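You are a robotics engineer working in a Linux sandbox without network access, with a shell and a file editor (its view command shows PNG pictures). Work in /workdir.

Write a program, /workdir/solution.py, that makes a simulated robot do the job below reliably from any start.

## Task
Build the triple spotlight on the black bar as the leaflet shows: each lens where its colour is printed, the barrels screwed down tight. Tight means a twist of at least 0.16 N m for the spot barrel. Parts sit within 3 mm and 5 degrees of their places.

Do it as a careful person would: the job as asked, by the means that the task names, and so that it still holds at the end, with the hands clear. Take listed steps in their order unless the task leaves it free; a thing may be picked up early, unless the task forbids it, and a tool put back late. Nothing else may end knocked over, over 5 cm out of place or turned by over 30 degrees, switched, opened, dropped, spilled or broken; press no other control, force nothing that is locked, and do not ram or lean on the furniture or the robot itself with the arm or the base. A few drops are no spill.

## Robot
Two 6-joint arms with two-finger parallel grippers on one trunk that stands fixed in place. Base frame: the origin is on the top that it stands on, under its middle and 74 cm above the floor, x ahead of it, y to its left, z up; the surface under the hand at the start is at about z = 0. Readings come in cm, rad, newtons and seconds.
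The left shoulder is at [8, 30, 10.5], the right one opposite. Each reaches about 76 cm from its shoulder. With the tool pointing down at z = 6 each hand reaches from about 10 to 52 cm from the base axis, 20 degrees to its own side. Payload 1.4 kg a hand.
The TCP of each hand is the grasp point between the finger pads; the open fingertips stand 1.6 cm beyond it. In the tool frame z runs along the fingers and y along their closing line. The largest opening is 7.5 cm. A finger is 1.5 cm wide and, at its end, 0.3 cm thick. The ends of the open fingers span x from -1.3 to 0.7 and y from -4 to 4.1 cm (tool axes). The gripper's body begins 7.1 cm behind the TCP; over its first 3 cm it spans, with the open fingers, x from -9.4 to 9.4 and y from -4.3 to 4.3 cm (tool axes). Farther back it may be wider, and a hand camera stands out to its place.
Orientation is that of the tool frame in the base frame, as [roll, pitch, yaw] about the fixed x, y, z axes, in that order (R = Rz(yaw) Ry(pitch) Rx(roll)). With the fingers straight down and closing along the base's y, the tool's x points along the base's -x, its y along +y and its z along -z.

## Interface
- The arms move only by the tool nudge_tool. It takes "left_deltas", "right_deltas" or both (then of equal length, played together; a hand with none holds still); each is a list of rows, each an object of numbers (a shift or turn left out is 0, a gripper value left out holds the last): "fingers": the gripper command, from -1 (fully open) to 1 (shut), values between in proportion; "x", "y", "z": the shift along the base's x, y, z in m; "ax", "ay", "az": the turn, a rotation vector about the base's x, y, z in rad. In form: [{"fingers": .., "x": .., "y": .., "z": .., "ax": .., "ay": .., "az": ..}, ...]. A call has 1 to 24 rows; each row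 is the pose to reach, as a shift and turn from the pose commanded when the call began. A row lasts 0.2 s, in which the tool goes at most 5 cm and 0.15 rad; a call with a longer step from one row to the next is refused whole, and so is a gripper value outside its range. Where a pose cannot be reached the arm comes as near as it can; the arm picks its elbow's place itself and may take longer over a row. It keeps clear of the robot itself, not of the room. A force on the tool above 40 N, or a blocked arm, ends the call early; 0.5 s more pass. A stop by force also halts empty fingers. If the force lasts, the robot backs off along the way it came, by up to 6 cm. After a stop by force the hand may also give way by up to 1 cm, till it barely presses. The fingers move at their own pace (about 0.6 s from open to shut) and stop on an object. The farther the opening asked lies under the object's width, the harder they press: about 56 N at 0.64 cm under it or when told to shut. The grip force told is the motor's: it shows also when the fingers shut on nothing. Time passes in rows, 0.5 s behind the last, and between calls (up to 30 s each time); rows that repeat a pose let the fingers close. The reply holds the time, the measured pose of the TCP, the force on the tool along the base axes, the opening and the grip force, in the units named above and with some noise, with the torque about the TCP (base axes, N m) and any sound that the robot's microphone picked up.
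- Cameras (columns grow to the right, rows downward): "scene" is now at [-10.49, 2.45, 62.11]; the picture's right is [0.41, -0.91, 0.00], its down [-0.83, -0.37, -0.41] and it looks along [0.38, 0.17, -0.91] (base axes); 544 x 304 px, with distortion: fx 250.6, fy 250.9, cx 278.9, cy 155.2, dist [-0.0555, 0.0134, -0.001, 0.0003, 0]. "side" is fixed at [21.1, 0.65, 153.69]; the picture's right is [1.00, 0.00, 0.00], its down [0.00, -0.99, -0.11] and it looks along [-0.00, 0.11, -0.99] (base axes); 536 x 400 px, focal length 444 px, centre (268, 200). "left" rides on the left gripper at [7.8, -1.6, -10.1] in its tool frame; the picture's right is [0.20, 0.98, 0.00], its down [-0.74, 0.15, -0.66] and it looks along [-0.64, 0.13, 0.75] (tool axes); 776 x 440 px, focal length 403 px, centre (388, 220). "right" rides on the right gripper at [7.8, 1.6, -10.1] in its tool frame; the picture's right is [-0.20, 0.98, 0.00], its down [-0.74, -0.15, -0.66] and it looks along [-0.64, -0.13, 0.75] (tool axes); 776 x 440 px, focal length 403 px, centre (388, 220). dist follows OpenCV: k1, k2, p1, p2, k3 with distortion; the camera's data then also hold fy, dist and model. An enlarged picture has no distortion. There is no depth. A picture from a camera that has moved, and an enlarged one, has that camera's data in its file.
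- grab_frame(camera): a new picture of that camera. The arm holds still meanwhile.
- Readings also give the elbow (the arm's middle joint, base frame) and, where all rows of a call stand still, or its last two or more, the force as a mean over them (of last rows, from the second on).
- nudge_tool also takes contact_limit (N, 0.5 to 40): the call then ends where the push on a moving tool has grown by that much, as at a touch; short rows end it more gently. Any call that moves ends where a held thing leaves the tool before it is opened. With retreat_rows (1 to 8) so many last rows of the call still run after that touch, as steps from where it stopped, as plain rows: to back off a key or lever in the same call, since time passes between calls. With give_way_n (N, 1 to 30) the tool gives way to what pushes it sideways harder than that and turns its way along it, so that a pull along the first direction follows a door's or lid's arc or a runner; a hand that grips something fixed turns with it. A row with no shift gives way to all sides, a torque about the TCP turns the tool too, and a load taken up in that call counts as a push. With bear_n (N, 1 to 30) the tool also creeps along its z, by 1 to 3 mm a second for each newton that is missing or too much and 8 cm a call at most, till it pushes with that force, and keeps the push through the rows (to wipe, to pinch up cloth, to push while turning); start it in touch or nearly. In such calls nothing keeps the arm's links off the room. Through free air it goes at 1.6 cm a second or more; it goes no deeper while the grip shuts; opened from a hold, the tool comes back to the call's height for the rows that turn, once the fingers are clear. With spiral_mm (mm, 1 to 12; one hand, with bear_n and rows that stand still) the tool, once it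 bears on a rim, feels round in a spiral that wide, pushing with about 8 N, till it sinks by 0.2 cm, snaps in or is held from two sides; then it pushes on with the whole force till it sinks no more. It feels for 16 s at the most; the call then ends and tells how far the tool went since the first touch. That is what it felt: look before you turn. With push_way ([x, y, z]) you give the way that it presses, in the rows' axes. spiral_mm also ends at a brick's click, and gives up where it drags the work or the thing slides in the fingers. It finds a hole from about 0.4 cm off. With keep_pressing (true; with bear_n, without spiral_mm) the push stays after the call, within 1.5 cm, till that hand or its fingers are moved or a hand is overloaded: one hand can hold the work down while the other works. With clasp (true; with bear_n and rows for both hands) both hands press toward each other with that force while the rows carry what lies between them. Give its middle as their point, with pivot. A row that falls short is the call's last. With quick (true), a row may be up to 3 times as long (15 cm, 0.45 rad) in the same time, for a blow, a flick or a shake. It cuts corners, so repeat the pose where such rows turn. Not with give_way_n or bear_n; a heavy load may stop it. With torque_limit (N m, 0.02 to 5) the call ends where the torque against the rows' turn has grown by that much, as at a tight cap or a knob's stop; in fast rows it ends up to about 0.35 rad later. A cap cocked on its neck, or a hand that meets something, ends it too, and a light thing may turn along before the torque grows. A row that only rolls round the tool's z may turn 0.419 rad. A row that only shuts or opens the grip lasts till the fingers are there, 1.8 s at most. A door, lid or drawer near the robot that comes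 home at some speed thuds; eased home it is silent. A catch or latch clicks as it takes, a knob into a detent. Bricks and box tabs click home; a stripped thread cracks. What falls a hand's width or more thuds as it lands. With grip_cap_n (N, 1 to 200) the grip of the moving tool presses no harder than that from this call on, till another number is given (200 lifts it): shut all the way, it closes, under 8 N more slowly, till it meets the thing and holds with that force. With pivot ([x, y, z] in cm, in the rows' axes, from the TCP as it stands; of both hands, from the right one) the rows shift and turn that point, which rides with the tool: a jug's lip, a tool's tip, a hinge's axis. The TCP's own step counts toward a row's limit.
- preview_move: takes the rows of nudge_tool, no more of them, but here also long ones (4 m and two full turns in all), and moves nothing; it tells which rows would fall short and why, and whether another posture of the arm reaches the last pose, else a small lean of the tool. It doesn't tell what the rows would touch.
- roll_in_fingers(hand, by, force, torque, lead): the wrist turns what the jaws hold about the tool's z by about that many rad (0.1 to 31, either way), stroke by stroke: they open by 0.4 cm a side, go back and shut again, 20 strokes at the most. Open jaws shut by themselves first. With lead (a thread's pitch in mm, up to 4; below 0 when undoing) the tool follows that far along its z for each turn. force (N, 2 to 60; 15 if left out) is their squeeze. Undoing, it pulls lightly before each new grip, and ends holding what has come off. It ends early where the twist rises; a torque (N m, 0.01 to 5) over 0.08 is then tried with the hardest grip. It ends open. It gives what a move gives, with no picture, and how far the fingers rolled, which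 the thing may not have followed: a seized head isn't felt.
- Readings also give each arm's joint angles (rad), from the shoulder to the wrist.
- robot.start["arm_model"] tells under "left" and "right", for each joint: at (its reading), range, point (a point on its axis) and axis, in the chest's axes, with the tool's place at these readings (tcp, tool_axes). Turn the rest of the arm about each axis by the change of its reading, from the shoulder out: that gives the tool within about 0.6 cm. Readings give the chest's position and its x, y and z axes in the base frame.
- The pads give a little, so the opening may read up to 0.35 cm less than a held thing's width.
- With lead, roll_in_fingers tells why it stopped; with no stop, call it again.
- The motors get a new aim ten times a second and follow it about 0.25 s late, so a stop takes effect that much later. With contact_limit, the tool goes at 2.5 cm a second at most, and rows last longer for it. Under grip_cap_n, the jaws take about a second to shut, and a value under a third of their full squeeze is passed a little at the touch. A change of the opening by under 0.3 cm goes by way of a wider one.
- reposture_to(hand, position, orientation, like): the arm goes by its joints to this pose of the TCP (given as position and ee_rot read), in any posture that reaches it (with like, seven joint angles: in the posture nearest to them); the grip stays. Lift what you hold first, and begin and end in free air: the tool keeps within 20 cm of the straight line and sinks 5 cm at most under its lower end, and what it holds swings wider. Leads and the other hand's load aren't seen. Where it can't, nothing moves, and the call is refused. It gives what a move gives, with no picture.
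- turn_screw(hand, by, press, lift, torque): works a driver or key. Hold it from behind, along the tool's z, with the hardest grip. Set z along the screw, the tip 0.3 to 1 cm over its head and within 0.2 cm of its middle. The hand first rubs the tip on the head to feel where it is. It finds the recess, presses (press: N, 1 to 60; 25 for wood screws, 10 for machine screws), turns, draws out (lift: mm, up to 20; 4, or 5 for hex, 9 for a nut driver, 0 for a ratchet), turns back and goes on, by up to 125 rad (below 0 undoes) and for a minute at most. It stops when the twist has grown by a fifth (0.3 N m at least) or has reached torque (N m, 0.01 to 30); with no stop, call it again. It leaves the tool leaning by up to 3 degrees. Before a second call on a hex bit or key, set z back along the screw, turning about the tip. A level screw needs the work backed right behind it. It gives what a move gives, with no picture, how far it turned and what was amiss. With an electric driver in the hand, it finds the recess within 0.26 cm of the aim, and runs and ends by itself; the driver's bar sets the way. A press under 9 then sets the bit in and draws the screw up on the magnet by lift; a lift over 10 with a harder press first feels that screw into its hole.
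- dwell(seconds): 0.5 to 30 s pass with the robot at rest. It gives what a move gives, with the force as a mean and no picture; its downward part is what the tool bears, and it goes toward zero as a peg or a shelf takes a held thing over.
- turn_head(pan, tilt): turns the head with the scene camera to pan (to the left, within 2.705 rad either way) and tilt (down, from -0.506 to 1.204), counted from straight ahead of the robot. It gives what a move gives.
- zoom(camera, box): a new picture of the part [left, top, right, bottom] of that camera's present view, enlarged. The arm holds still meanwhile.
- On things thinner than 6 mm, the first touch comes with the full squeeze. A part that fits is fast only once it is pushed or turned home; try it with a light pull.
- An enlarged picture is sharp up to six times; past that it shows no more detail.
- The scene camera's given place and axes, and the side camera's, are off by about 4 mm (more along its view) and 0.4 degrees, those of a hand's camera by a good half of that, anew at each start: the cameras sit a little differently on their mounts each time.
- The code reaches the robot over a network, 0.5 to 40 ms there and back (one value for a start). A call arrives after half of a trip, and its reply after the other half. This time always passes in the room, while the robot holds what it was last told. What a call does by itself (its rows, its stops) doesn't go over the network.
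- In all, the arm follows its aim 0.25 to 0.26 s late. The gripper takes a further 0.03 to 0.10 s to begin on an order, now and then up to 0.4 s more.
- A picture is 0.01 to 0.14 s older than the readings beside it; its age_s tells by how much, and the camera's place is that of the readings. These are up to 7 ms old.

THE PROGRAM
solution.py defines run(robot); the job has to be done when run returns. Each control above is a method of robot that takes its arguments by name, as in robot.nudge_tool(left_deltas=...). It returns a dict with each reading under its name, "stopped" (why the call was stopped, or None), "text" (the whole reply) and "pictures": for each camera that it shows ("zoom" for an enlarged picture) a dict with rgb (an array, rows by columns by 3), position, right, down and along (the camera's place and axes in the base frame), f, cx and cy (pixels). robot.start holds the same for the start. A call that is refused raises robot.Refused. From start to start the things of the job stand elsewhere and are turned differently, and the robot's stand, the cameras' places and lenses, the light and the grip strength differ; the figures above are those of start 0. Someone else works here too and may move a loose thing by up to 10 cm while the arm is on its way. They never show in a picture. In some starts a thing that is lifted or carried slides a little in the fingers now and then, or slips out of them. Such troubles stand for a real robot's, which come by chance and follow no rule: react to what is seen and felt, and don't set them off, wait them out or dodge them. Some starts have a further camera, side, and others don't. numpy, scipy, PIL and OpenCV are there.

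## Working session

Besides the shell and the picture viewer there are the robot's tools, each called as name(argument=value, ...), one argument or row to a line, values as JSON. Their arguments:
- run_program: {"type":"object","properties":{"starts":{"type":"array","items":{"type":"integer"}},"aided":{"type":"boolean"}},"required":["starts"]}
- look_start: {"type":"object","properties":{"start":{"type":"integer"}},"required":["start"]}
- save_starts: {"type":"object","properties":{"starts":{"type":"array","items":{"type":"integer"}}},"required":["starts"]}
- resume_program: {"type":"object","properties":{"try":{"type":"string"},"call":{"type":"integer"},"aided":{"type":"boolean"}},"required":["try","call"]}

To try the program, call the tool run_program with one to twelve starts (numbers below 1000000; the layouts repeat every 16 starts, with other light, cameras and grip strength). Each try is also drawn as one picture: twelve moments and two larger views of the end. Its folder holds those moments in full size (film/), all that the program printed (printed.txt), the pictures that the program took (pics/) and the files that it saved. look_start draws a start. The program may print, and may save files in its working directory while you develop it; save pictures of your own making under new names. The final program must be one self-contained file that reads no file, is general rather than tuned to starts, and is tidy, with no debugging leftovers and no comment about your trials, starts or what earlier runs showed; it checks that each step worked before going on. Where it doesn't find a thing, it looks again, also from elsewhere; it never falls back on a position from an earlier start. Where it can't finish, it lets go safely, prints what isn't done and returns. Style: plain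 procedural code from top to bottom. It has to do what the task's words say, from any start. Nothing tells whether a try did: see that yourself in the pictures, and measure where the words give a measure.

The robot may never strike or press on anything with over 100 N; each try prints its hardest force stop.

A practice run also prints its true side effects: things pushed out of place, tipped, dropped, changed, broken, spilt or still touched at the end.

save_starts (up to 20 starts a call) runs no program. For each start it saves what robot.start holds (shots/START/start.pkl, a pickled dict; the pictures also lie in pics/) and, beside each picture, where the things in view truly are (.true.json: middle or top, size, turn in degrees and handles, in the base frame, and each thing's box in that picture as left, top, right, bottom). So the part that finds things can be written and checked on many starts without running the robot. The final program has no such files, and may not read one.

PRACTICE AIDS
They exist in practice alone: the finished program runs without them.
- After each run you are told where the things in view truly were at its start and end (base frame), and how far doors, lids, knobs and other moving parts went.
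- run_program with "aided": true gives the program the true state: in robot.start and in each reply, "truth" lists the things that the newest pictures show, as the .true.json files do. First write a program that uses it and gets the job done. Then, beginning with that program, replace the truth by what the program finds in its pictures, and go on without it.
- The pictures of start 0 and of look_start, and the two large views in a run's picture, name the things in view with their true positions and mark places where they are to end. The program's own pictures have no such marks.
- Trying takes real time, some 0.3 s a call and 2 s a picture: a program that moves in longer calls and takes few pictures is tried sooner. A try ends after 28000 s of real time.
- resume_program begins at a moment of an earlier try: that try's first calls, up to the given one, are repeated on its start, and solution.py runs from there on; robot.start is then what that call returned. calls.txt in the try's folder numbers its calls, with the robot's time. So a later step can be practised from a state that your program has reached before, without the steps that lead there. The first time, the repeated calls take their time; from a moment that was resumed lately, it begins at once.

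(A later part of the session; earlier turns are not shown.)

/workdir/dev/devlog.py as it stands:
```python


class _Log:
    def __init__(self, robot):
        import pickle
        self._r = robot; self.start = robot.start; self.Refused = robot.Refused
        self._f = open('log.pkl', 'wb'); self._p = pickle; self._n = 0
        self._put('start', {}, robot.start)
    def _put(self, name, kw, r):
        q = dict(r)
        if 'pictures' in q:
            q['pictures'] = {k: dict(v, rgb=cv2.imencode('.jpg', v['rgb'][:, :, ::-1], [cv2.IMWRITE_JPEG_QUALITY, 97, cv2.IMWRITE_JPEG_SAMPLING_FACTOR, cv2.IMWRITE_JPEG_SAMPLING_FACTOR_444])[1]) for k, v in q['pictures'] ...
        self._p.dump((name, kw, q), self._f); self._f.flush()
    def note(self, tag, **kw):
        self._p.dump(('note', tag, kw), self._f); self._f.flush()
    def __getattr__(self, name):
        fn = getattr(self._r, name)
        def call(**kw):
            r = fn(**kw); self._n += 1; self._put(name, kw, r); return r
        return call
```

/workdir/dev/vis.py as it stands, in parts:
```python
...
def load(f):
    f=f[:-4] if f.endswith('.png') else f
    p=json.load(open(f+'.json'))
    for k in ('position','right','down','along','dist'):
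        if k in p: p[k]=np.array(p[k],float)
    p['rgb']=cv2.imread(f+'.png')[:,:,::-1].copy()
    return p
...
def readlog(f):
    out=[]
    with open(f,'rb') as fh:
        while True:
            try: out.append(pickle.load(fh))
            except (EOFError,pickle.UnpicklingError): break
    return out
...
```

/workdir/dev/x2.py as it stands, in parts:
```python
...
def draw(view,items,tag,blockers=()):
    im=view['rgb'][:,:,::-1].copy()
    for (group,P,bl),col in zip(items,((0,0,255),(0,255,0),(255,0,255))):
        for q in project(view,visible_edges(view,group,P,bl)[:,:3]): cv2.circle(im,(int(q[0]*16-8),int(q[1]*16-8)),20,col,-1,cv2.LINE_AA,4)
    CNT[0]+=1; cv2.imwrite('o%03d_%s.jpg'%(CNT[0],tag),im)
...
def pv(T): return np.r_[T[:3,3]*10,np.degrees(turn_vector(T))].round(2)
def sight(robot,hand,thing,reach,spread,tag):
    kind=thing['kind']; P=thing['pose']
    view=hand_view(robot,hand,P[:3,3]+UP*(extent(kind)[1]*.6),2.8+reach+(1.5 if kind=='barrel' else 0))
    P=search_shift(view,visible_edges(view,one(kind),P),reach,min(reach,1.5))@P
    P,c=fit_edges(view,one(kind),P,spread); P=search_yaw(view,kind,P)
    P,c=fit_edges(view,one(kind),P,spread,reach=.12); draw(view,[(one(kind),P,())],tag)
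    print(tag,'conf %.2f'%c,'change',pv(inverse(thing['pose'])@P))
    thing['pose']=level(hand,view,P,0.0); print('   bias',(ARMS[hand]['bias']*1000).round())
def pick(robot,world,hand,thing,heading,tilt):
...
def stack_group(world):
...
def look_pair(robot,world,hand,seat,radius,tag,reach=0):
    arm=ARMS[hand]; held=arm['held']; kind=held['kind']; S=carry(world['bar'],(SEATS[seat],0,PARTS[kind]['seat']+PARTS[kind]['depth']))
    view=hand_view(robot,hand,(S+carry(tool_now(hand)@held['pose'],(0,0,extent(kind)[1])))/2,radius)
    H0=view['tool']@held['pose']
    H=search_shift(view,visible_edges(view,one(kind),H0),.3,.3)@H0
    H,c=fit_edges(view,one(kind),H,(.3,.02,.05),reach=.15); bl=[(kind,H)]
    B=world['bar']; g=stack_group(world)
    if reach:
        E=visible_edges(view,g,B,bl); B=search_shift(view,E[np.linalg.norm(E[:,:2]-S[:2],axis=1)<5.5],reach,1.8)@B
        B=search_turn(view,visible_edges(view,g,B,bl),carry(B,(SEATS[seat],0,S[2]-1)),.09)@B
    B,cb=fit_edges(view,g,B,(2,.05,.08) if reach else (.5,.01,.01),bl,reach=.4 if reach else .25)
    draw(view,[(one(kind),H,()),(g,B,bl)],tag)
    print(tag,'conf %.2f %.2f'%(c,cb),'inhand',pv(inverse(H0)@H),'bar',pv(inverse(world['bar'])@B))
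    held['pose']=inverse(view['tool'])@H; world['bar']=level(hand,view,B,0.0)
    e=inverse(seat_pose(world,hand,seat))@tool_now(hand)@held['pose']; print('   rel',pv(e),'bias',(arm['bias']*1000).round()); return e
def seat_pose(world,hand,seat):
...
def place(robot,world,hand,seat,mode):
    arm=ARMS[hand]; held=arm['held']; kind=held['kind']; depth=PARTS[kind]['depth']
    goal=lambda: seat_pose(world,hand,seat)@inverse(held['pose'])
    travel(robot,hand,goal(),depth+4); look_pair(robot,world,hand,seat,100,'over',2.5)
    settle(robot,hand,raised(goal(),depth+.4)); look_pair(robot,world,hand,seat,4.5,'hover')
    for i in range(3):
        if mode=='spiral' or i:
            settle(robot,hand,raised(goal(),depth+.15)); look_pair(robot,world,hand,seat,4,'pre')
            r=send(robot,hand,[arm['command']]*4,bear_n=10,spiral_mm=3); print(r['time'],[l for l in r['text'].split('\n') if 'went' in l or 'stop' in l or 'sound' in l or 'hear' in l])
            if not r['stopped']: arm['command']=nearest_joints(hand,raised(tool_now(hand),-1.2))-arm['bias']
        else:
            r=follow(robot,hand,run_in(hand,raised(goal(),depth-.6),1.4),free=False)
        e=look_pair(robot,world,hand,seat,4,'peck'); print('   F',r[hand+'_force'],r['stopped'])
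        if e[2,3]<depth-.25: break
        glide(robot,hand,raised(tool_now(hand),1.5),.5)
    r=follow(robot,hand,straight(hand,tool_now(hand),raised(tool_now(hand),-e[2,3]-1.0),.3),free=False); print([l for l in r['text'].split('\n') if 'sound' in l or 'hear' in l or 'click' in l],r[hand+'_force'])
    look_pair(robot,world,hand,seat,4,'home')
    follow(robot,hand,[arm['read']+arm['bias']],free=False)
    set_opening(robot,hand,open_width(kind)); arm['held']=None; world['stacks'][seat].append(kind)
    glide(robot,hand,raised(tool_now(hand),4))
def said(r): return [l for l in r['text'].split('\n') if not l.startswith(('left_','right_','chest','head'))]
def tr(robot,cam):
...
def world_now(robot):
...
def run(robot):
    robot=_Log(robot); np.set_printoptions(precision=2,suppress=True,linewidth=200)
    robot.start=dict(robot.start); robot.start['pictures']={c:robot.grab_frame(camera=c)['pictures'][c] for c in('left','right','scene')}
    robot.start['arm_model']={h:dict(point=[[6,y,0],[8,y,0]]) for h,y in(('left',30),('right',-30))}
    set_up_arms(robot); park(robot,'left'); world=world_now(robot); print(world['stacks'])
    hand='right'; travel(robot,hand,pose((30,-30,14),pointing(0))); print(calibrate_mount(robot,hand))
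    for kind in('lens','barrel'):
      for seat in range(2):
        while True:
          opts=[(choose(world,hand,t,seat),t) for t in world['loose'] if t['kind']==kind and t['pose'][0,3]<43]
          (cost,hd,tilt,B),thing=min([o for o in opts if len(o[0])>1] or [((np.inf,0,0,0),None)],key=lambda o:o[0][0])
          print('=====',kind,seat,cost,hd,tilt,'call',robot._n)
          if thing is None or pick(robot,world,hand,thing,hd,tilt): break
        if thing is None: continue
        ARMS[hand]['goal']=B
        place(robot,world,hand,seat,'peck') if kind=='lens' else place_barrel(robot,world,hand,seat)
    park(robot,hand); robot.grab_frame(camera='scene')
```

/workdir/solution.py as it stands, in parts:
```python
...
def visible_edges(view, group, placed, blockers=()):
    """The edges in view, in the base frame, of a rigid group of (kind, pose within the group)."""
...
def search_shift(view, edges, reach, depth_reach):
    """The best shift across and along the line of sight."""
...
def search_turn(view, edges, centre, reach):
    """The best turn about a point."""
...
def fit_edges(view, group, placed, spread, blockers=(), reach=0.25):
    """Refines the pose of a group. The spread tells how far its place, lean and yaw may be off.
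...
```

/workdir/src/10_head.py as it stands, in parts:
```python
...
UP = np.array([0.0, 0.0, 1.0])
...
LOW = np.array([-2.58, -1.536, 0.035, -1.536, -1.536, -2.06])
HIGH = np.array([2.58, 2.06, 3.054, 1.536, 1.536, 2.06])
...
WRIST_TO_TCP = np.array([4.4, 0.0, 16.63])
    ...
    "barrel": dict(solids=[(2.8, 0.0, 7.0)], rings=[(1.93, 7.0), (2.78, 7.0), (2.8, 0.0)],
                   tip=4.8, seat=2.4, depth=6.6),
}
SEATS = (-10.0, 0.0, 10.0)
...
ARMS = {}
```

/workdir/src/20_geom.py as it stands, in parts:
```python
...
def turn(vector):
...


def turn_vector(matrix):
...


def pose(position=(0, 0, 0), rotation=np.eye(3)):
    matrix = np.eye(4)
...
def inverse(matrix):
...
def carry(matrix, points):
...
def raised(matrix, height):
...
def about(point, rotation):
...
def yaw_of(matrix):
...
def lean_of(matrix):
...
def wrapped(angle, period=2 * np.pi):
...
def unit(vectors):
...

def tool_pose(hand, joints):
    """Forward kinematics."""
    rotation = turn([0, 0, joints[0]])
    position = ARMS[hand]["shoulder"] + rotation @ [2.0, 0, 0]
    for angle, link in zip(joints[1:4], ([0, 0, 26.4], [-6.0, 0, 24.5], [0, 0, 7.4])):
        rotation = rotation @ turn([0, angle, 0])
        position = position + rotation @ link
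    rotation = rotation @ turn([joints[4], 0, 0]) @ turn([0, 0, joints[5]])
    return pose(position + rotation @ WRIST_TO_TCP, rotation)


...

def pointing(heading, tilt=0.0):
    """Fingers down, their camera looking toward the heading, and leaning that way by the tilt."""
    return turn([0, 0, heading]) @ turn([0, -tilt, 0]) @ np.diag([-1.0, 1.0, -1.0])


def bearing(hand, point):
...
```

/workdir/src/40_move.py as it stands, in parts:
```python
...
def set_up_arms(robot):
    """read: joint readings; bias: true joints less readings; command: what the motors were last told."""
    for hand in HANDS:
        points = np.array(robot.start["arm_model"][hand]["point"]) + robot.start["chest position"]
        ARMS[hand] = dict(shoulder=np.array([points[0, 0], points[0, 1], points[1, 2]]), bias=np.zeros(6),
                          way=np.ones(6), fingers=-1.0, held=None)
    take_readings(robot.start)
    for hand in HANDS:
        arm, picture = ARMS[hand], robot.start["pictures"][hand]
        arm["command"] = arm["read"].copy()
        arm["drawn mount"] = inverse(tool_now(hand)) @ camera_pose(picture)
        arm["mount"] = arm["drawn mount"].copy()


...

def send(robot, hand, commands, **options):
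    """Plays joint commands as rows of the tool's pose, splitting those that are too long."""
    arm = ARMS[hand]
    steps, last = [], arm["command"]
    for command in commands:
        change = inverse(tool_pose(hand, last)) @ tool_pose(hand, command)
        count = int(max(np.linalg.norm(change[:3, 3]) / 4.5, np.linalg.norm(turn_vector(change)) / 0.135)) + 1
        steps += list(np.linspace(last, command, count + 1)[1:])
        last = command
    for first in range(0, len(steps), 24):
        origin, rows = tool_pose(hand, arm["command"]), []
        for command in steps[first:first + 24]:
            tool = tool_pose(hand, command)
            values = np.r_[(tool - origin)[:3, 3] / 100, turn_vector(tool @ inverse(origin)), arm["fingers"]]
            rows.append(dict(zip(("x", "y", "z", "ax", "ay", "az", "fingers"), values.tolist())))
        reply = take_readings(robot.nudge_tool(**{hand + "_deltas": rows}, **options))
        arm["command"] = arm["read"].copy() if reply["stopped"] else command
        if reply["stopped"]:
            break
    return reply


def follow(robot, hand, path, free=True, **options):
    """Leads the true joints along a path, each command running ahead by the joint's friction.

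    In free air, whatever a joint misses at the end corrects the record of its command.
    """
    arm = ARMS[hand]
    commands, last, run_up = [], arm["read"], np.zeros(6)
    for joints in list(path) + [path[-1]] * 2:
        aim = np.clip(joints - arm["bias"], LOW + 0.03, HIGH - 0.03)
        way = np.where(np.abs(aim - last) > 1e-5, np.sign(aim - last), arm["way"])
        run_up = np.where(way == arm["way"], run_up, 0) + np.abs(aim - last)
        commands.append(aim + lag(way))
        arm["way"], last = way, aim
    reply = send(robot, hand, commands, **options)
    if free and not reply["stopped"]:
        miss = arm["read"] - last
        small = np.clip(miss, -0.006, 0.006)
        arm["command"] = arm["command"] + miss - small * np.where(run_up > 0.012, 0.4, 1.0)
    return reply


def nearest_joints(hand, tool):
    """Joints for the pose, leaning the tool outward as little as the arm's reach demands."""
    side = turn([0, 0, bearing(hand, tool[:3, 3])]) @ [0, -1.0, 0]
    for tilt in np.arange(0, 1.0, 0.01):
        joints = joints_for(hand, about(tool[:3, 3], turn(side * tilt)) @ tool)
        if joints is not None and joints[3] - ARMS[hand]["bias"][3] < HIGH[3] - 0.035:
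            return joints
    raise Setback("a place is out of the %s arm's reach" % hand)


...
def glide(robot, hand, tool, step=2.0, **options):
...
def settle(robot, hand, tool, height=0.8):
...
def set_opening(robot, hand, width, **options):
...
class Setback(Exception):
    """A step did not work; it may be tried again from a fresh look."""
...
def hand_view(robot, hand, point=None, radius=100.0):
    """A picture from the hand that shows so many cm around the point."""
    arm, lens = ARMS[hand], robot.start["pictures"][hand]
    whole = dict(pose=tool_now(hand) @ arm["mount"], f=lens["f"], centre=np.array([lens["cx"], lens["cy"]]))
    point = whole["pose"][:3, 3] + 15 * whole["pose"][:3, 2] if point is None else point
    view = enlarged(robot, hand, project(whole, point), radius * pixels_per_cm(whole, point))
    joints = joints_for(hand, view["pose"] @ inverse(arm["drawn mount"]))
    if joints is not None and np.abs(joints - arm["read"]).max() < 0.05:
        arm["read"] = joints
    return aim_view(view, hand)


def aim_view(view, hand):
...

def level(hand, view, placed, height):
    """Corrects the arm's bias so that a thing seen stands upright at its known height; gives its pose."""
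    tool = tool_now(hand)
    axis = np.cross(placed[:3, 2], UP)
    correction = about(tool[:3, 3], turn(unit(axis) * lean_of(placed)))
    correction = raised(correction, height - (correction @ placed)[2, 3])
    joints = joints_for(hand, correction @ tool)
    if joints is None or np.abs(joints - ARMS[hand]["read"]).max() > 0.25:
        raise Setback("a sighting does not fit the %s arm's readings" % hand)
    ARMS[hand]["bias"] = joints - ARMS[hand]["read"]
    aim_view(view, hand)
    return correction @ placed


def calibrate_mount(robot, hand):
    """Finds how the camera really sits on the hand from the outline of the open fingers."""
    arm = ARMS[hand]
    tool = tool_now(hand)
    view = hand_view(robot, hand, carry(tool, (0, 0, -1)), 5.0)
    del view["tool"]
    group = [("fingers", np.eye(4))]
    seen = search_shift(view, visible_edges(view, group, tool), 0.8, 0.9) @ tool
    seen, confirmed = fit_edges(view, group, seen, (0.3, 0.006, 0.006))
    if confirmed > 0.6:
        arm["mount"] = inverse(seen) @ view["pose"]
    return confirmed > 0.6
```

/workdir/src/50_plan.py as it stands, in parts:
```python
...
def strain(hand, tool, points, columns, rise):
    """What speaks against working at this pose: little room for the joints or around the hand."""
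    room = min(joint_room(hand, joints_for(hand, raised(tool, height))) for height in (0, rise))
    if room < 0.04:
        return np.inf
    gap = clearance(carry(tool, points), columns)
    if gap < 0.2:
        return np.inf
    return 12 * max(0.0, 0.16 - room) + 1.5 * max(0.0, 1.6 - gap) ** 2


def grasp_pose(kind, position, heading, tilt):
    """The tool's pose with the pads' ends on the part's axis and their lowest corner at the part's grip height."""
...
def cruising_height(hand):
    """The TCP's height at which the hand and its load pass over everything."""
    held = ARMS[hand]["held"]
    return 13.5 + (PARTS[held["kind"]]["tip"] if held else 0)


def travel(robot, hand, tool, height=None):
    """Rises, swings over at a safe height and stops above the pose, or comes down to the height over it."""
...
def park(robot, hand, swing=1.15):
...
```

View /workdir/pics/a.png

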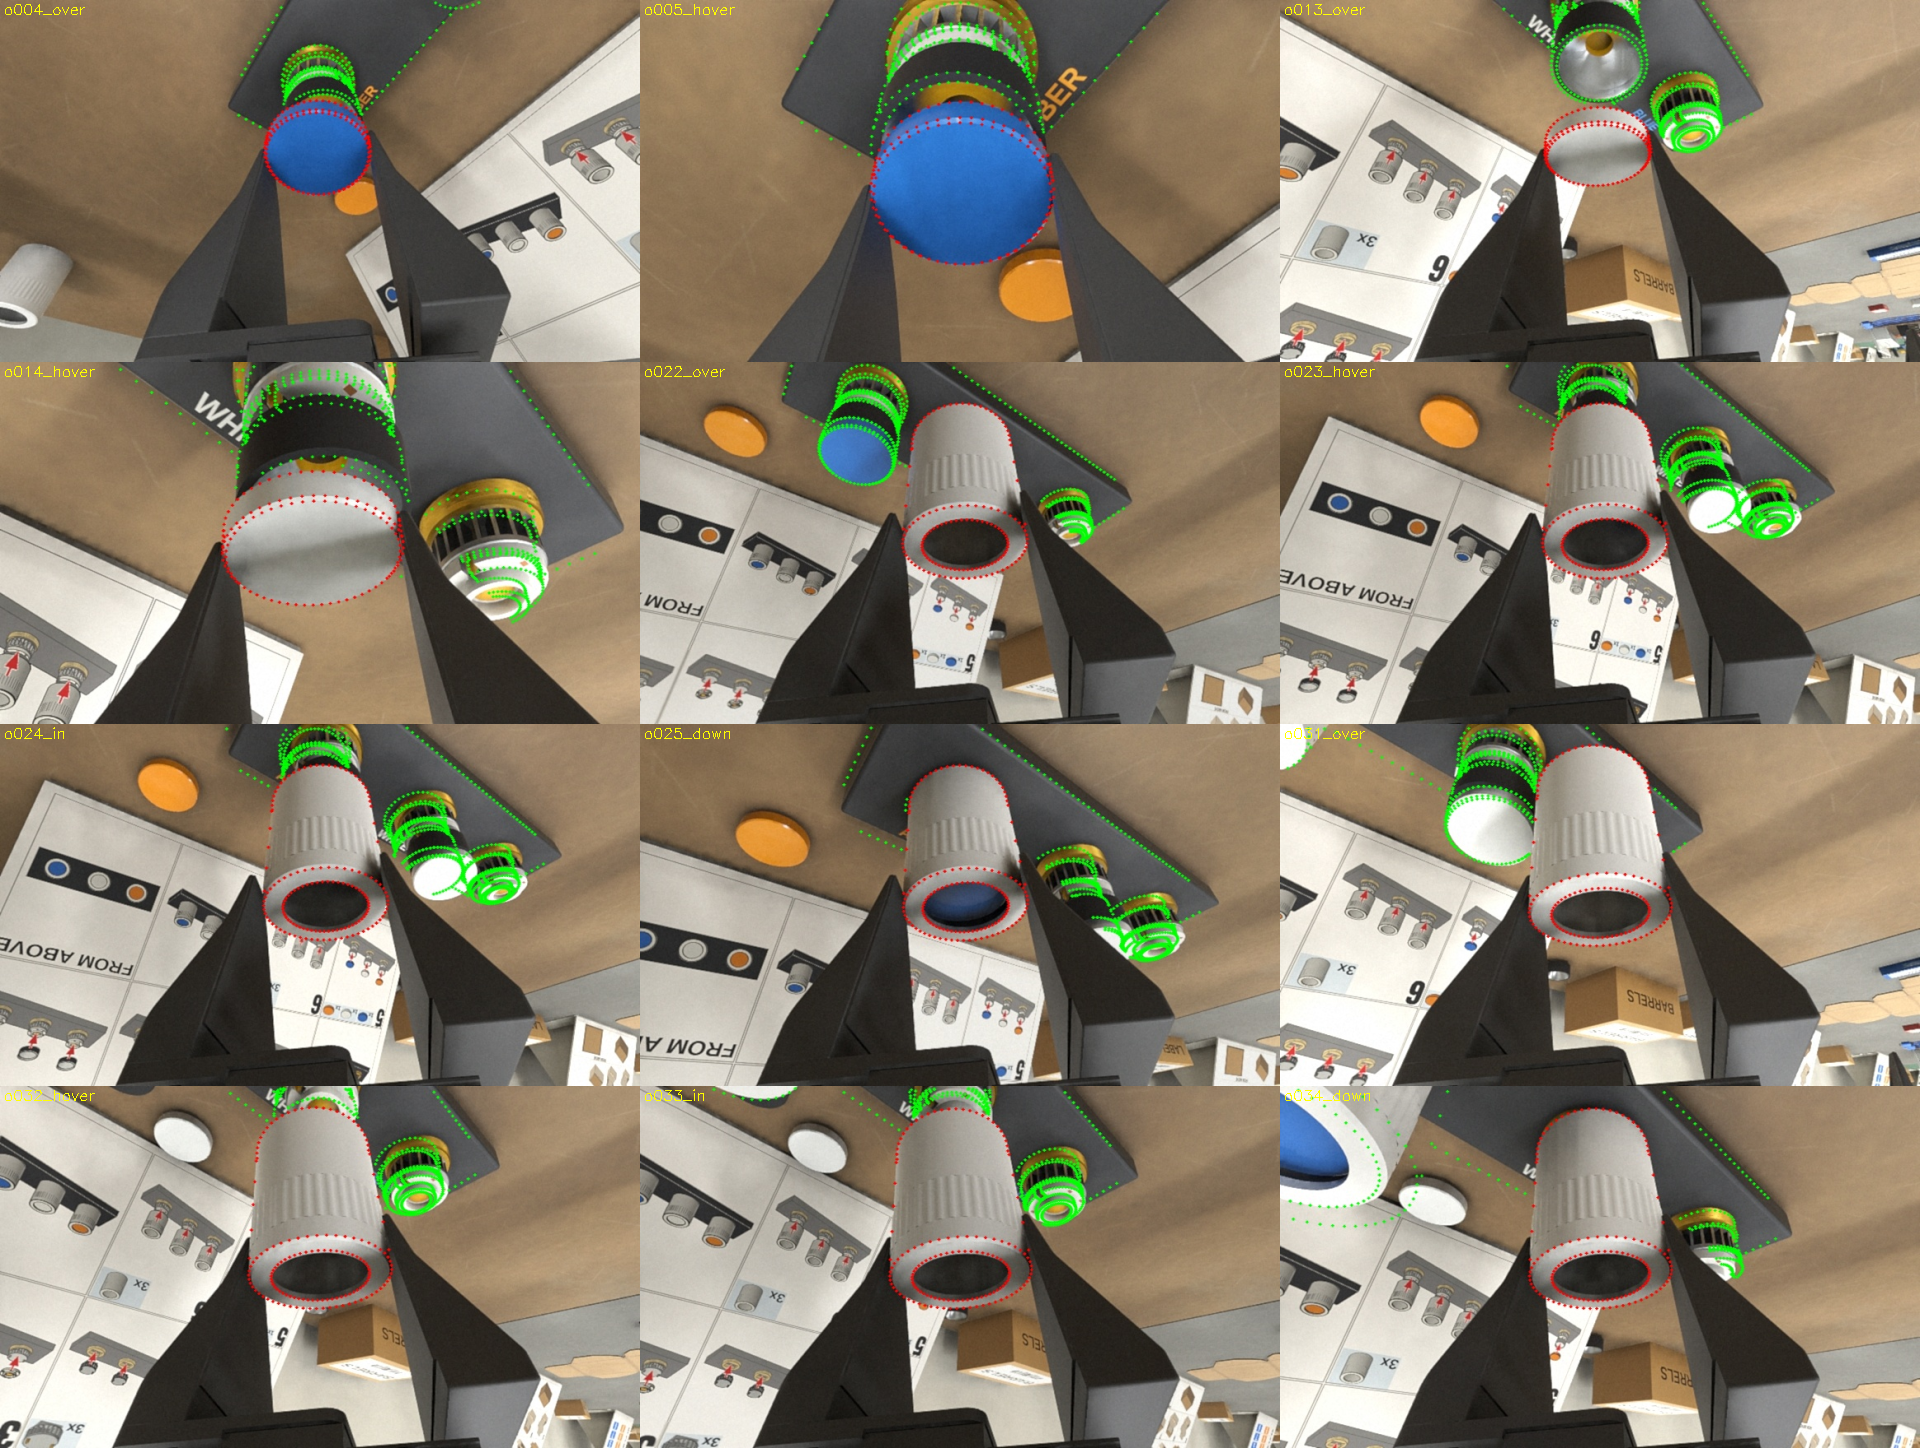

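```bash
cd /workdir && python3 - <<'E'
s=open('src/20_geom.py').read()
a=s.index('def tool_pose'); b=s.index('def pointing')
s=s[:a]+'''def read_pose(hand, joints):
    """Forward kinematics: the tool's pose as the robot reads it."""
    rotation = turn([0, 0, joints[0]])
    position = ARMS[hand]["shoulder"] + rotation @ [2.0, 0, 0]
    for angle, link in zip(joints[1:4], ([0, 0, 26.4], [-6.0, 0, 24.5], [0, 0, 7.4])):
        rotation = rotation @ turn([0, angle, 0])
        position = position + rotation @ link
    rotation = rotation @ turn([joints[4], 0, 0]) @ turn([0, 0, joints[5]])
    return pose(position + rotation @ WRIST_TO_TCP, rotation)


def read_joints(hand, tool):
    """Inverse kinematics of a pose as read, elbow up; None where the arm is too short."""
    wrist = carry(tool, -WRIST_TO_TCP) - ARMS[hand]["shoulder"]
    swing = np.arctan2(wrist[1], wrist[0])
    local = turn([0, 0, -swing]) @ tool[:3, :3]
    pitch = np.arctan2(local[0, 2], local[2, 2]) % (2 * np.pi)
    out = np.hypot(wrist[0], wrist[1]) - 2.0 - 7.4 * np.sin(pitch)
    high = wrist[2] - 7.4 * np.cos(pitch)
    upper, fore = 26.4, np.hypot(6.0, 24.5)
    cosine = (out ** 2 + high ** 2 - upper ** 2 - fore ** 2) / (2 * upper * fore)
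    if abs(cosine) > 0.99:
        return None
    bend = np.arccos(cosine)
    shoulder = np.arctan2(out, high) - np.arctan2(fore * np.sin(bend), upper + fore * cosine)
    elbow = bend + np.arctan2(6.0, 24.5)
    return np.array([swing, shoulder, elbow, pitch - shoulder - elbow,
                     -np.arcsin(np.clip(local[1, 2], -1, 1)), np.arctan2(local[1, 0], local[1, 1])])


def slant_at(hand, position):
    """The turn from the tool as read to the true tool; it swings round with the arm."""
    return turn(turn([0, 0, bearing(hand, position)]) @ ARMS[hand]["slant"])


def tool_pose(hand, joints):
    """The tool's true pose, as far as the camera has shown it."""
    tool = read_pose(hand, joints)
    return pose(tool[:3, 3] + UP * ARMS[hand]["rise"], slant_at(hand, tool[:3, 3]) @ tool[:3, :3])


def joints_for(hand, tool):
    return read_joints(hand, pose(tool[:3, 3] - UP * ARMS[hand]["rise"], slant_at(hand, tool[:3, 3]).T @ tool[:3, :3]))


def joint_room(joints):
    """How far the joints are from the nearest end of their ranges."""
    return -1.0 if joints is None else min((joints - LOW).min(), (HIGH - joints).min())


def tool_now(hand):
    return tool_pose(hand, ARMS[hand]["read"])


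'''+s[b:]
open('src/20_geom.py','w').write(s)
s=open('src/40_move.py').read()
s=s.replace('''"""read: joint readings; bias: true joints less readings; command: what the motors were last told."""''','''"""read: the joints' readings; command: what they were last told; slant and rise: the readings' error."""''')
s=s.replace('''points[1, 2]]), bias=np.zeros(6),
                          way''','''points[1, 2]]), slant=np.zeros(3),
                          rise=0.0, way''')
a=s.index('def send'); b=s.index('def follow')
s=s[:a]+s[a:b].replace('tool_pose','read_pose')+s[b:]
s=s.replace('joints - arm["bias"], LOW','joints, LOW').replace('joints[3] - ARMS[hand]["bias"][3] < HIGH','joints[3] < HIGH').replace('Leads the true joints','Leads the joints')
s=s.replace('joints = joints_for(hand, view["pose"] @ inverse(arm["drawn mount"]))','joints = read_joints(hand, view["pose"] @ inverse(arm["drawn mount"]))')
a=s.index('def level'); b=s.index('def calibrate_mount')
s=s[:a]+'''def level(hand, view, placed, yaw=None):
    """Corrects the arm's readings so that a thing seen stands upright on the table; gives its pose then."""
    arm, point = ARMS[hand], tool_now(hand)[:3, 3]
    rotation = turn(unit(np.cross(placed[:3, 2], UP)) * lean_of(placed))
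    if yaw is not None:
        rotation = turn([0, 0, wrapped(yaw - yaw_of(rotation @ placed[:3, :3]))]) @ rotation
    placed = about(point, rotation) @ placed
    slant = turn([0, 0, -bearing(hand, point)]) @ turn_vector(rotation @ slant_at(hand, point))
    rise = arm["rise"] - placed[2, 3]
    if np.linalg.norm(slant) > 0.22 or abs(rise) > 2.5:
        raise Setback("a sighting does not fit the %s arm's readings" % hand)
    arm.update(slant=slant, rise=rise)
    aim_view(view, hand)
    return raised(placed, -placed[2, 3])


'''+s[b:]
open('src/40_move.py','w').write(s)
s=open('src/50_plan.py').read()
s=s.replace('joint_room(hand, ','joint_room(').replace('return 13.5 +','return 14.5 +')
open('src/50_plan.py','w').write(s)
s=open('src/10_head.py').read()
s=s.replace('tip=4.8, seat=2.4, depth=6.6','tip=4.2, seat=2.4, depth=6.6')
open('src/10_head.py','w').write(s)
s=open('dev/x2.py').read()
s=s.replace("level(hand,view,P,0.0); print('   bias',(ARMS[hand]['bias']*1000).round())","level(hand,view,P); print('   bias',bias(hand))").replace("level(hand,view,B,0.0)","level(hand,view,B,yaw_of(world['bar']))").replace("(arm['bias']*1000).round()","bias(hand)").replace("-arm['bias']","").replace("+arm['bias']","")
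s="def bias(h): return np.r_[np.degrees(ARMS[h]['slant']),ARMS[h]['rise']*10].round(1)\n"+s
a=s.index("    hand='right'; travel(robot")
s=s[:a]+'''    hand='right'; arm=ARMS[hand]; arm['fingers']=-1; set_opening(robot,hand,7.5); travel(robot,hand,pose((30,-30,14),pointing(0))); print(calibrate_mount(robot,hand))
    world=world_now(robot); print(world['stacks'])
    S=lambda: carry(world['bar'],(SEATS[0],0,2.8))
    b=bearing(hand,S()); g=lambda a: grasp_pose('barrel',S(),b+a,0.1)
    travel(robot,hand,g(0),5)
    def look(reach):
        view=hand_view(robot,hand); B=world['bar']; gr=stack_group(world); gr=[(k,raised(P,.4) if k=='barrel' else P) for k,P in gr]
        E=visible_edges(view,gr,B); B=search_shift(view,E[np.linalg.norm(E[:,:2]-S()[:2],axis=1)<5.5],reach,min(reach,1.8))@B
        if reach>1: B=search_turn(view,visible_edges(view,gr,B),carry(B,(SEATS[0],0,9)),.12)@B
        B,c=fit_edges(view,gr,B,(2,.05,.08),reach=.4); draw(view,[(gr,B,())],'bar'); print('conf %.2f'%c,pv(inverse(world['bar'])@B)); world['bar']=level(hand,view,B,yaw_of(world['bar'])); print(bias(hand))
    look(2.5)
    def arc(a0,a1,dz=0,step=.1): return [nearest_joints(hand,raised(g(a),dz)) for a in np.linspace(a0,a1,int(abs(a1-a0)/step)+2)[1:]]
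    glide(robot,hand,g(0),1); look(.6)
    follow(robot,hand,arc(0,.8)); look(.6)
    for k in range(7):
        settle(robot,hand,g(.8)); r=set_opening(robot,hand,0,grip_cap_n=25); print('stroke',k,r['right_grip_width'],tr(robot,'scene')[:2],robot._n)
        for a in np.arange(.8,-.7,-.4):
            r=follow(robot,hand,arc(a,a-.4,-.5),free=False); print('  ',round(a-.4,1),r['right_force'],r['right_wrist_torque'],((arm['command']-arm['read'])*1000).round(),((tool_now(hand)-g(a-.4))[:3,3]*10).round(1),said(r)[2:])
            if abs(arm['command']-arm['read'])[5]>.07: break
        follow(robot,hand,[arm['read']],free=False); set_opening(robot,hand,7.5); follow(robot,hand,arc(a-.4,.8))
    print(tr(robot,'scene'))
    park(robot,hand); robot.grab_frame(camera='scene')
'''
open('dev/x3.py','w').write(s)
E
cat src/*.py dev/devlog.py dev/x3.py > solution.py; python3 -c "import solution"; grep -n bias src/*.py; sed -n '70,90p' runs/013_start9/calls.txt | tr '\n' ';'; head -3 runs/013_start9/calls.txt; wc -l runs/013_start9/calls.txt
```

```text
70 126.2 s nudge_tool;71 126.2 s zoom;72 127.5 s nudge_tool;73 129.5 s nudge_tool;74 131.0 s nudge_tool;75 136.1 s nudge_tool;76 136.2 s grab_frame;77 136.2 s grab_frame;78 136.3 s zoom;79 139.5 s nudge_tool;80 139.5 s zoom;81 142.4 s nudge_tool;82 142.5 s zoom;83 145.4 s nudge_tool;84 150.8 s nudge_tool;85 156.2 s nudge_tool;86 158.3 s nudge_tool;87 158.3 s zoom;88 161.6 s nudge_tool;89 161.7 s zoom;90 164.9 s nudge_tool;1 0.1 s zoom
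2 0.2 s zoom
3 3.9 s nudge_tool
310 runs/013_start9/calls.txt
```

resume_program(
  try="013_start9",
  call=265,
  aided=true,
)

```text
start 9: the program crashed; ended at 490 s after 6 calls; force stops 0; side effects: sp barrel0 is still touched; picture: runs/014_start9/film.png
truly, at the start (base frame, cm): ceiling bar middle [33.2, 6.1, 1.7], turned 90.0 degrees; heat sink middle [13.3, 10.8, 1.8], turned -142.0 degrees; led module middle [42.4, 35.0, 0.6], turned -67.0 degrees; reflector cup middle [19.3, 19.5, 1.2], turned 18.0 degrees; amber lens middle [43.7, -11.9, 0.6], turned -137.0 degrees; heat sink middle [19.4, 52.1, 1.8], turned 160.0 degrees; led module middle [34.3, 46.4, 0.6], turned 169.0 degrees; reflector cup middle [19.3, 33.3, 1.2], turned -142.0 degrees; white lens middle [39.3, -46.7, 0.6], turned -99.0 degrees; heat sink middle [22.4, 7.5, 1.8], turned 4.0 degrees; led module middle [51.2, 41.2, 0.6], turned -107.0 degrees; reflector cup middle [63.0, 32.1, 1.2], turned 144.0 degrees; blue lens middle [20.9, -16.8, 0.6], turned 111.0 degrees; spot barrel middle [10.6, -4.4, 3.5], turned 28.0 degrees; spot barrel middle [44.6, -36.3, 3.5], turned -141.0 degrees; spot barrel middle [20.6, -41.0, 3.5], turned -60.0 degrees
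truly, at the end (base frame, cm): ceiling bar middle [33.2, 6.1, 1.7], turned 90.0 degrees; heat sink middle [33.2, 6.1, 4.2], turned -90.0 degrees; amber lens middle [43.7, -11.9, 0.6], turned -137.0 degrees; heat sink middle [33.2, 16.1, 4.2], turned 90.0 degrees; led module middle [33.2, 6.1, 5.8], turned 89.0 degrees; reflector cup middle [33.2, 6.2, 7.1], turned -63.0 degrees; white lens middle [33.3, 6.4, 8.6], turned -21.0 degrees; led module middle [33.2, 16.1, 5.8], turned 90.0 degrees; reflector cup middle [63.0, 32.1, 1.2], turned 144.0 degrees; blue lens middle [33.4, -4.0, 8.4], turned 19.0 degrees; spot barrel middle [33.3, -3.9, 6.4], turned -16.0 degrees; spot barrel middle [44.6, -36.3, 3.5], turned -141.0 degrees; spot barrel middle [20.6, -41.0, 3.5], turned -60.0 degrees; leaflet middle [58.3, 1.0, 13.3], turned -90.0 degrees; strip pack middle [21.5, 78.5, 0.8], turned 3.0 degrees; brown mailer right inner wall middle [21.2, 91.5, 0.2], turned to 0.0 degrees (shut 90.0, open 0.0)
truly, parts that move: brown mailer right inner wall turns from 90 (shut) to 0 (open) degrees: 0 at the start, 0 to 0 on the way, 0 at the end
Traceback (most recent call last):
  File "solution.py", line 860, in run
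    set_up_arms(robot); park(robot,'left'); world=world_now(robot); print(world['stacks'])
                                                  ~~~~~~~~~^^^^^^^
  File "solution.py", line 838, in world_now
    w=truth_world(T.values())
  File "solution.py", line 742, in truth_world
    P=upright([*t['centre'][:2],0],np.radians(t['yaw']))
                                              ~^^^^^^^
KeyError: 'yaw'
```

```bash
cd /workdir && cut -c1-210 runs/014_start9/printed.txt | head -60
```

```text
Traceback (most recent call last):
  File "solution.py", line 860, in run
    set_up_arms(robot); park(robot,'left'); world=world_now(robot); print(world['stacks'])
                                                  ~~~~~~~~~^^^^^^^
  File "solution.py", line 838, in world_now
    w=truth_world(T.values())
  File "solution.py", line 742, in truth_world
    P=upright([*t['centre'][:2],0],np.radians(t['yaw']))
                                              ~^^^^^^^
KeyError: 'yaw'
```

```bash
cd /workdir && sed -i "s/np.radians(t\['yaw'\])/np.radians(t.get('yaw',0))/" dev/x3.py && cat src/*.py dev/devlog.py dev/x3.py > solution.py; python3 - <<'E'
import sys; sys.path.insert(0,'dev')
from vis import readlog
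seen=set()
for n,k,r in readlog('runs/014_start9/log.pkl'):
    for t in r.get('truth',[]):
        if t['name'] not in seen and t['name'] in('leaflet','supply carton'): seen.add(t['name']); print(t)
E
python3 - <<'E'
import json,glob
for s in range(16):
    o={}
    for f in glob.glob(f'/workdir/shots/{s}/pics/*.true.json'):
        for t in json.load(open(f))['things']:
            if not any(k in t['name'] for k in('lens','sink','led','cup','barrel','bar')): o[t['name']+str(t.get('centre'))]=(t.get('size'),t.get('yaw'))
    if o: print(s,o)
E
```

```text
{'name': 'leaflet', 'centre': [58.3, 1.0, 13.3], 'size': [42.0, 19.3, 26.5], 'yaw': -90.0, 'tilt': 0, 'foot_top_z': [0.0, 26.5]}
```

resume_program(
  try="013_start9",
  call=265,
  aided=true,
)

```text
start 9: the program ran to its end; ended at 661 s after 91 calls; force stops 0; side effects: none; picture: runs/015_start9/film.png
truly, at the start (base frame, cm): ceiling bar middle [33.2, 6.1, 1.7], turned 90.0 degrees; heat sink middle [13.3, 10.8, 1.8], turned -142.0 degrees; led module middle [42.4, 35.0, 0.6], turned -67.0 degrees; reflector cup middle [19.3, 19.5, 1.2], turned 18.0 degrees; amber lens middle [43.7, -11.9, 0.6], turned -137.0 degrees; heat sink middle [19.4, 52.1, 1.8], turned 160.0 degrees; led module middle [34.3, 46.4, 0.6], turned 169.0 degrees; reflector cup middle [19.3, 33.3, 1.2], turned -142.0 degrees; white lens middle [39.3, -46.7, 0.6], turned -99.0 degrees; heat sink middle [22.4, 7.5, 1.8], turned 4.0 degrees; led module middle [51.2, 41.2, 0.6], turned -107.0 degrees; reflector cup middle [63.0, 32.1, 1.2], turned 144.0 degrees; blue lens middle [20.9, -16.8, 0.6], turned 111.0 degrees; spot barrel middle [10.6, -4.4, 3.5], turned 28.0 degrees; spot barrel middle [44.6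, -36.3, 3.5], turned -141.0 degrees; spot barrel middle [20.6, -41.0, 3.5], turned -60.0 degrees
truly, at the end (base frame, cm): ceiling bar middle [33.2, 6.1, 1.7], turned 90.0 degrees; heat sink middle [33.2, 6.1, 4.2], turned -90.0 degrees; amber lens middle [43.7, -11.9, 0.6], turned -137.0 degrees; heat sink middle [33.2, 16.1, 4.2], turned 90.0 degrees; led module middle [33.2, 6.1, 5.8], turned 89.0 degrees; reflector cup middle [33.2, 6.2, 7.1], turned -63.0 degrees; white lens middle [33.3, 6.4, 8.6], turned -21.0 degrees; led module middle [33.2, 16.1, 5.8], turned 90.0 degrees; reflector cup middle [63.0, 32.1, 1.2], turned 144.0 degrees; blue lens middle [33.4, -4.0, 8.4], turned 19.0 degrees; spot barrel middle [33.3, -3.9, 6.1], turned 67.0 degrees; spot barrel middle [44.6, -36.3, 3.5], turned -141.0 degrees; spot barrel middle [20.6, -41.0, 3.5], turned -60.0 degrees; strip pack middle [21.5, 78.5, 0.8], turned 3.0 degrees; brown mailer right inner wall middle [21.2, 91.5, 0.2], turned to 0.0 degrees (shut 90.0, open 0.0)
truly, parts that move: brown mailer right inner wall turns from 90 (shut) to 0 (open) degrees: 0 at the start, 0 to 0 on the way, 0 at the end
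07, -0.05, 0.09] [-11. -16.  38.  24.  -0.  15.] [5.5 1.5 2.9] []
stroke 2 5.54 [('ceilin', [33.2, 6.1, 1.7], 90.0, 0), ('spot b', [33.3, -3.9, 6.3], 162.0, 0)] 40
   0.4 [-3.7, -2.1, 1.9] [-0.04, 0.19, 0.09] [ -6.  29.  -8. -23.  17.  25.] [3.4 0.8 1.6] []
   0.0 [0.6, 0.3, 7.9] [-0.02, 0.17, 0.06] [ -9.  33.  21. -13.   9.  19.] [3.7 1.5 0.8] []
   -0.4 [1.9, 3.3, 2.4] [0.0, -0.13, 0.1] [-10. -15.  30.  28.   4.  20.] [4.4 1.1 1.3] []
   -0.8 [3.8, 3.1, 3.7] [0.09, -0.13, 0.09] [-11. -20.  35.  27.  -2.  16.] [5.6 1.2 0.6] []
stroke 3 5.54 [('ceilin', [33.2, 6.1, 1.7], 90.0, 0), ('spot b', [33.3, -3.9, 6.3], 71.0, 0)] 50
   0.4 [-3.8, -2.8, 0.8] [0.02, 0.07, 0.06] [-10.  27.  -6. -26.   8.  20.] [3.1 0.7 1.5] []
   0.0 [-1.0, -0.4, 6.9] [-0.12, 0.02, 0.09] [-10.  31.  25. -14.   8.  20.] [4.1 2.1 1. ] []
   -0.4 [2.5, 3.5, 2.9] [0.01, -0.14, 0.1] [-12. -16.  32.  26.   2.  18.] [4.1 1.5 1.5] []
   -0.8 [3.0, 3.6, 3.4] [-0.05, -0.12, 0.08] [-11. -18.  33.  29.  -0.  16.] [5.4 1.5 0.9] []
stroke 4 5.54 [('ceilin', [33.2, 6.1, 1.7], 90.0, 0), ('spot b', [33.3, -3.9, 6.2], -21.0, 0)] 60
   0.4 [-3.9, -2.4, 0.3] [0.07, 0.07, 0.1] [ -8.  29.  -8. -28.  12.  25.] [ 2.6 -0.1  1.7] []
   0.0 [0.4, 1.8, 6.4] [-0.1, 0.08, 0.06] [-10.  31.  25. -20.   8.  19.] [3.  1.2 1.2] []
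   -0.4 [2.4, 3.4, 3.4] [-0.07, -0.17, 0.08] [-12. -16.  32.  23.   4.  20.] [3.4 1.2 1.6] []
   -0.8 [2.7, 3.5, 4.0] [-0.17, -0.03, 0.07] [-11. -16.  28.  32.   2.  23.] [4.8 1.1 0.4] []
stroke 5 5.54 [('ceilin', [33.2, 6.1, 1.7], 90.0, 0), ('spot b', [33.3, -3.9, 6.2], -111.0, 0)] 70
   0.4 [-5.5, -4.0, 2.1] [0.19, -0.03, 0.1] [ -8.  30.  -4. -31.  12.  18.] [2.5 0.2 3.1] []
   0.0 [0.6, 1.5, 8.7] [-0.13, 0.02, 0.08] [-10.  29.  33. -28.   8.  20.] [3.  1.1 2.5] []
   -0.4 [4.1, 5.0, 5.4] [-0.31, 0.03, 0.11] [-10. -13.  32.  25.   6.  20.] [4.  1.3 2.6] []
   -0.8 [2.8, 3.6, 3.8] [-0.19, -0.06, 0.07] [-11. -13.  29.  31.   2.  23.] [4.8 1.1 1.7] []
stroke 6 5.54 [('ceilin', [33.2, 6.1, 1.7], 90.0, 0), ('spot b', [33.3, -3.9, 6.1], 158.0, 0)] 80
   0.4 [-3.1, -3.0, 1.4] [0.07, -0.02, 0.07] [-10.  29.  -6. -26.  12.  22.] [2.7 1.2 2.1] []
   0.0 [0.8, 1.0, 8.3] [-0.16, -0.02, 0.04] [-10.  31.  26. -20.   6.  20.] [3.5 1.1 1.4] []
   -0.4 [3.9, 4.7, 4.8] [-0.28, -0.01, 0.09] [-10. -15.  32.  26.   6.  22.] [4.2 1.3 1.9] []
   -0.8 [2.3, 2.9, 3.7] [-0.09, -0.13, 0.09] [-11. -16.  31.  31.   2.  20.] [5.2 1.6 1.1] []
[('ceilin', [33.2, 6.1, 1.7], 90.0, 0), ('spot b', [33.3, -3.9, 6.1], 67.0, 0)]
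```

```bash
cd /workdir && cut -c1-210 runs/015_start9/printed.txt | head -40
```

```text
[['lens', 'barrel'], ['sink', 'led', 'cup', 'lens'], ['sink', 'led']]
True
[['lens', 'barrel'], ['sink', 'led', 'cup', 'lens'], ['sink', 'led']]
conf 0.73 [-14.4   -1.38  -0.51   2.53   1.62  -4.19]
[-0.6 -2.9  4.2 -2. ]
conf 0.65 [-0.07 -2.52 -1.37 -0.11  0.53 -0.09]
[-0.2 -3.2  4.3 -1.6]
conf 0.52 [-1.57  5.04  1.05  0.38 -0.05  0.6 ]
[-0.5 -3.5  3.7 -2.6]
stroke 0 5.51 [('ceilin', [33.2, 6.1, 1.7], 90.0, 0), ('spot b', [33.3, -3.9, 6.4], -16.0, 0)] 20
   0.4 [-1.9, -0.1, 2.8] [-0.1, 0.13, 0.06] [ -8.  37. -10. -23.  13.  22.] [3.  0.7 4. ] []
   0.0 [1.0, 1.3, 8.7] [-0.08, 0.01, 0.06] [-10.  40.  23. -14.   8.  22.] [3.9 1.8 3.7] []
   -0.4 [2.8, 4.1, 4.5] [-0.16, -0.15, 0.1] [-10.  -4.  23.  35.   4.  20.] [4.5 1.2 3.5] []
   -0.8 [4.0, 2.3, 4.5] [-0.01, -0.15, 0.08] [-11. -11.  31.  31.  -2.  18.] [5.7 1.2 2.8] []
stroke 1 5.51 [('ceilin', [33.2, 6.1, 1.7], 90.0, 0), ('spot b', [33.3, -3.9, 6.3], -107.0, 0)] 30
   0.4 [-1.9, -3.2, 2.7] [-0.05, 0.37, 0.08] [ -6.  37. -10. -24.  17.  20.] [2.8 0.5 3.9] []
   0.0 [0.4, 0.6, 7.1] [-0.03, 0.19, 0.08] [ -9.  33.  32. -23.   8.  15.] [3.9 1.7 3.5] []
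   -0.4 [2.8, 2.5, 5.5] [-0.01, -0.13, 0.07] [-12. -13.  37.  21.   2.  20.] [4.2 1.5 3.8] []
   -0.8 [2.8, 2.9, 4.7] [-0.07, -0.05, 0.09] [-11. -16.  38.  24.  -0.  15.] [5.5 1.5 2.9] []
stroke 2 5.54 [('ceilin', [33.2, 6.1, 1.7], 90.0, 0), ('spot b', [33.3, -3.9, 6.3], 162.0, 0)] 40
   0.4 [-3.7, -2.1, 1.9] [-0.04, 0.19, 0.09] [ -6.  29.  -8. -23.  17.  25.] [3.4 0.8 1.6] []
   0.0 [0.6, 0.3, 7.9] [-0.02, 0.17, 0.06] [ -9.  33.  21. -13.   9.  19.] [3.7 1.5 0.8] []
   -0.4 [1.9, 3.3, 2.4] [0.0, -0.13, 0.1] [-10. -15.  30.  28.   4.  20.] [4.4 1.1 1.3] []
   -0.8 [3.8, 3.1, 3.7] [0.09, -0.13, 0.09] [-11. -20.  35.  27.  -2.  16.] [5.6 1.2 0.6] []
stroke 3 5.54 [('ceilin', [33.2, 6.1, 1.7], 90.0, 0), ('spot b', [33.3, -3.9, 6.3], 71.0, 0)] 50
   0.4 [-3.8, -2.8, 0.8] [0.02, 0.07, 0.06] [-10.  27.  -6. -26.   8.  20.] [3.1 0.7 1.5] []
   0.0 [-1.0, -0.4, 6.9] [-0.12, 0.02, 0.09] [-10.  31.  25. -14.   8.  20.] [4.1 2.1 1. ] []
   -0.4 [2.5, 3.5, 2.9] [0.01, -0.14, 0.1] [-12. -16.  32.  26.   2.  18.] [4.1 1.5 1.5] []
   -0.8 [3.0, 3.6, 3.4] [-0.05, -0.12, 0.08] [-11. -18.  33.  29.  -0.  16.] [5.4 1.5 0.9] []
stroke 4 5.54 [('ceilin', [33.2, 6.1, 1.7], 90.0, 0), ('spot b', [33.3, -3.9, 6.2], -21.0, 0)] 60
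   0.4 [-3.9, -2.4, 0.3] [0.07, 0.07, 0.1] [ -8.  29.  -8. -28.  12.  25.] [ 2.6 -0.1  1.7] []
   0.0 [0.4, 1.8, 6.4] [-0.1, 0.08, 0.06] [-10.  31.  25. -20.   8.  19.] [3.  1.2 1.2] []
   -0.4 [2.4, 3.4, 3.4] [-0.07, -0.17, 0.08] [-12. -16.  32.  23.   4.  20.] [3.4 1.2 1.6] []
   -0.8 [2.7, 3.5, 4.0] [-0.17, -0.03, 0.07] [-11. -16.  28.  32.   2.  23.] [4.8 1.1 0.4] []
stroke 5 5.54 [('ceilin', [33.2, 6.1, 1.7], 90.0, 0), ('spot b', [33.3, -3.9, 6.2], -111.0, 0)] 70
   0.4 [-5.5, -4.0, 2.1] [0.19, -0.03, 0.1] [ -8.  30.  -4. -31.  12.  18.] [2.5 0.2 3.1] []
   0.0 [0.6, 1.5, 8.7] [-0.13, 0.02, 0.08] [-10.  29.  33. -28.   8.  20.] [3.  1.1 2.5] []
   -0.4 [4.1, 5.0, 5.4] [-0.31, 0.03, 0.11] [-10. -13.  32.  25.   6.  20.] [4.  1.3 2.6] []
   -0.8 [2.8, 3.6, 3.8] [-0.19, -0.06, 0.07] [-11. -13.  29.  31.   2.  23.] [4.8 1.1 1.7] []
stroke 6 5.54 [('ceilin', [33.2, 6.1, 1.7], 90.0, 0), ('spot b', [33.3, -3.9, 6.1], 158.0, 0)] 80
```

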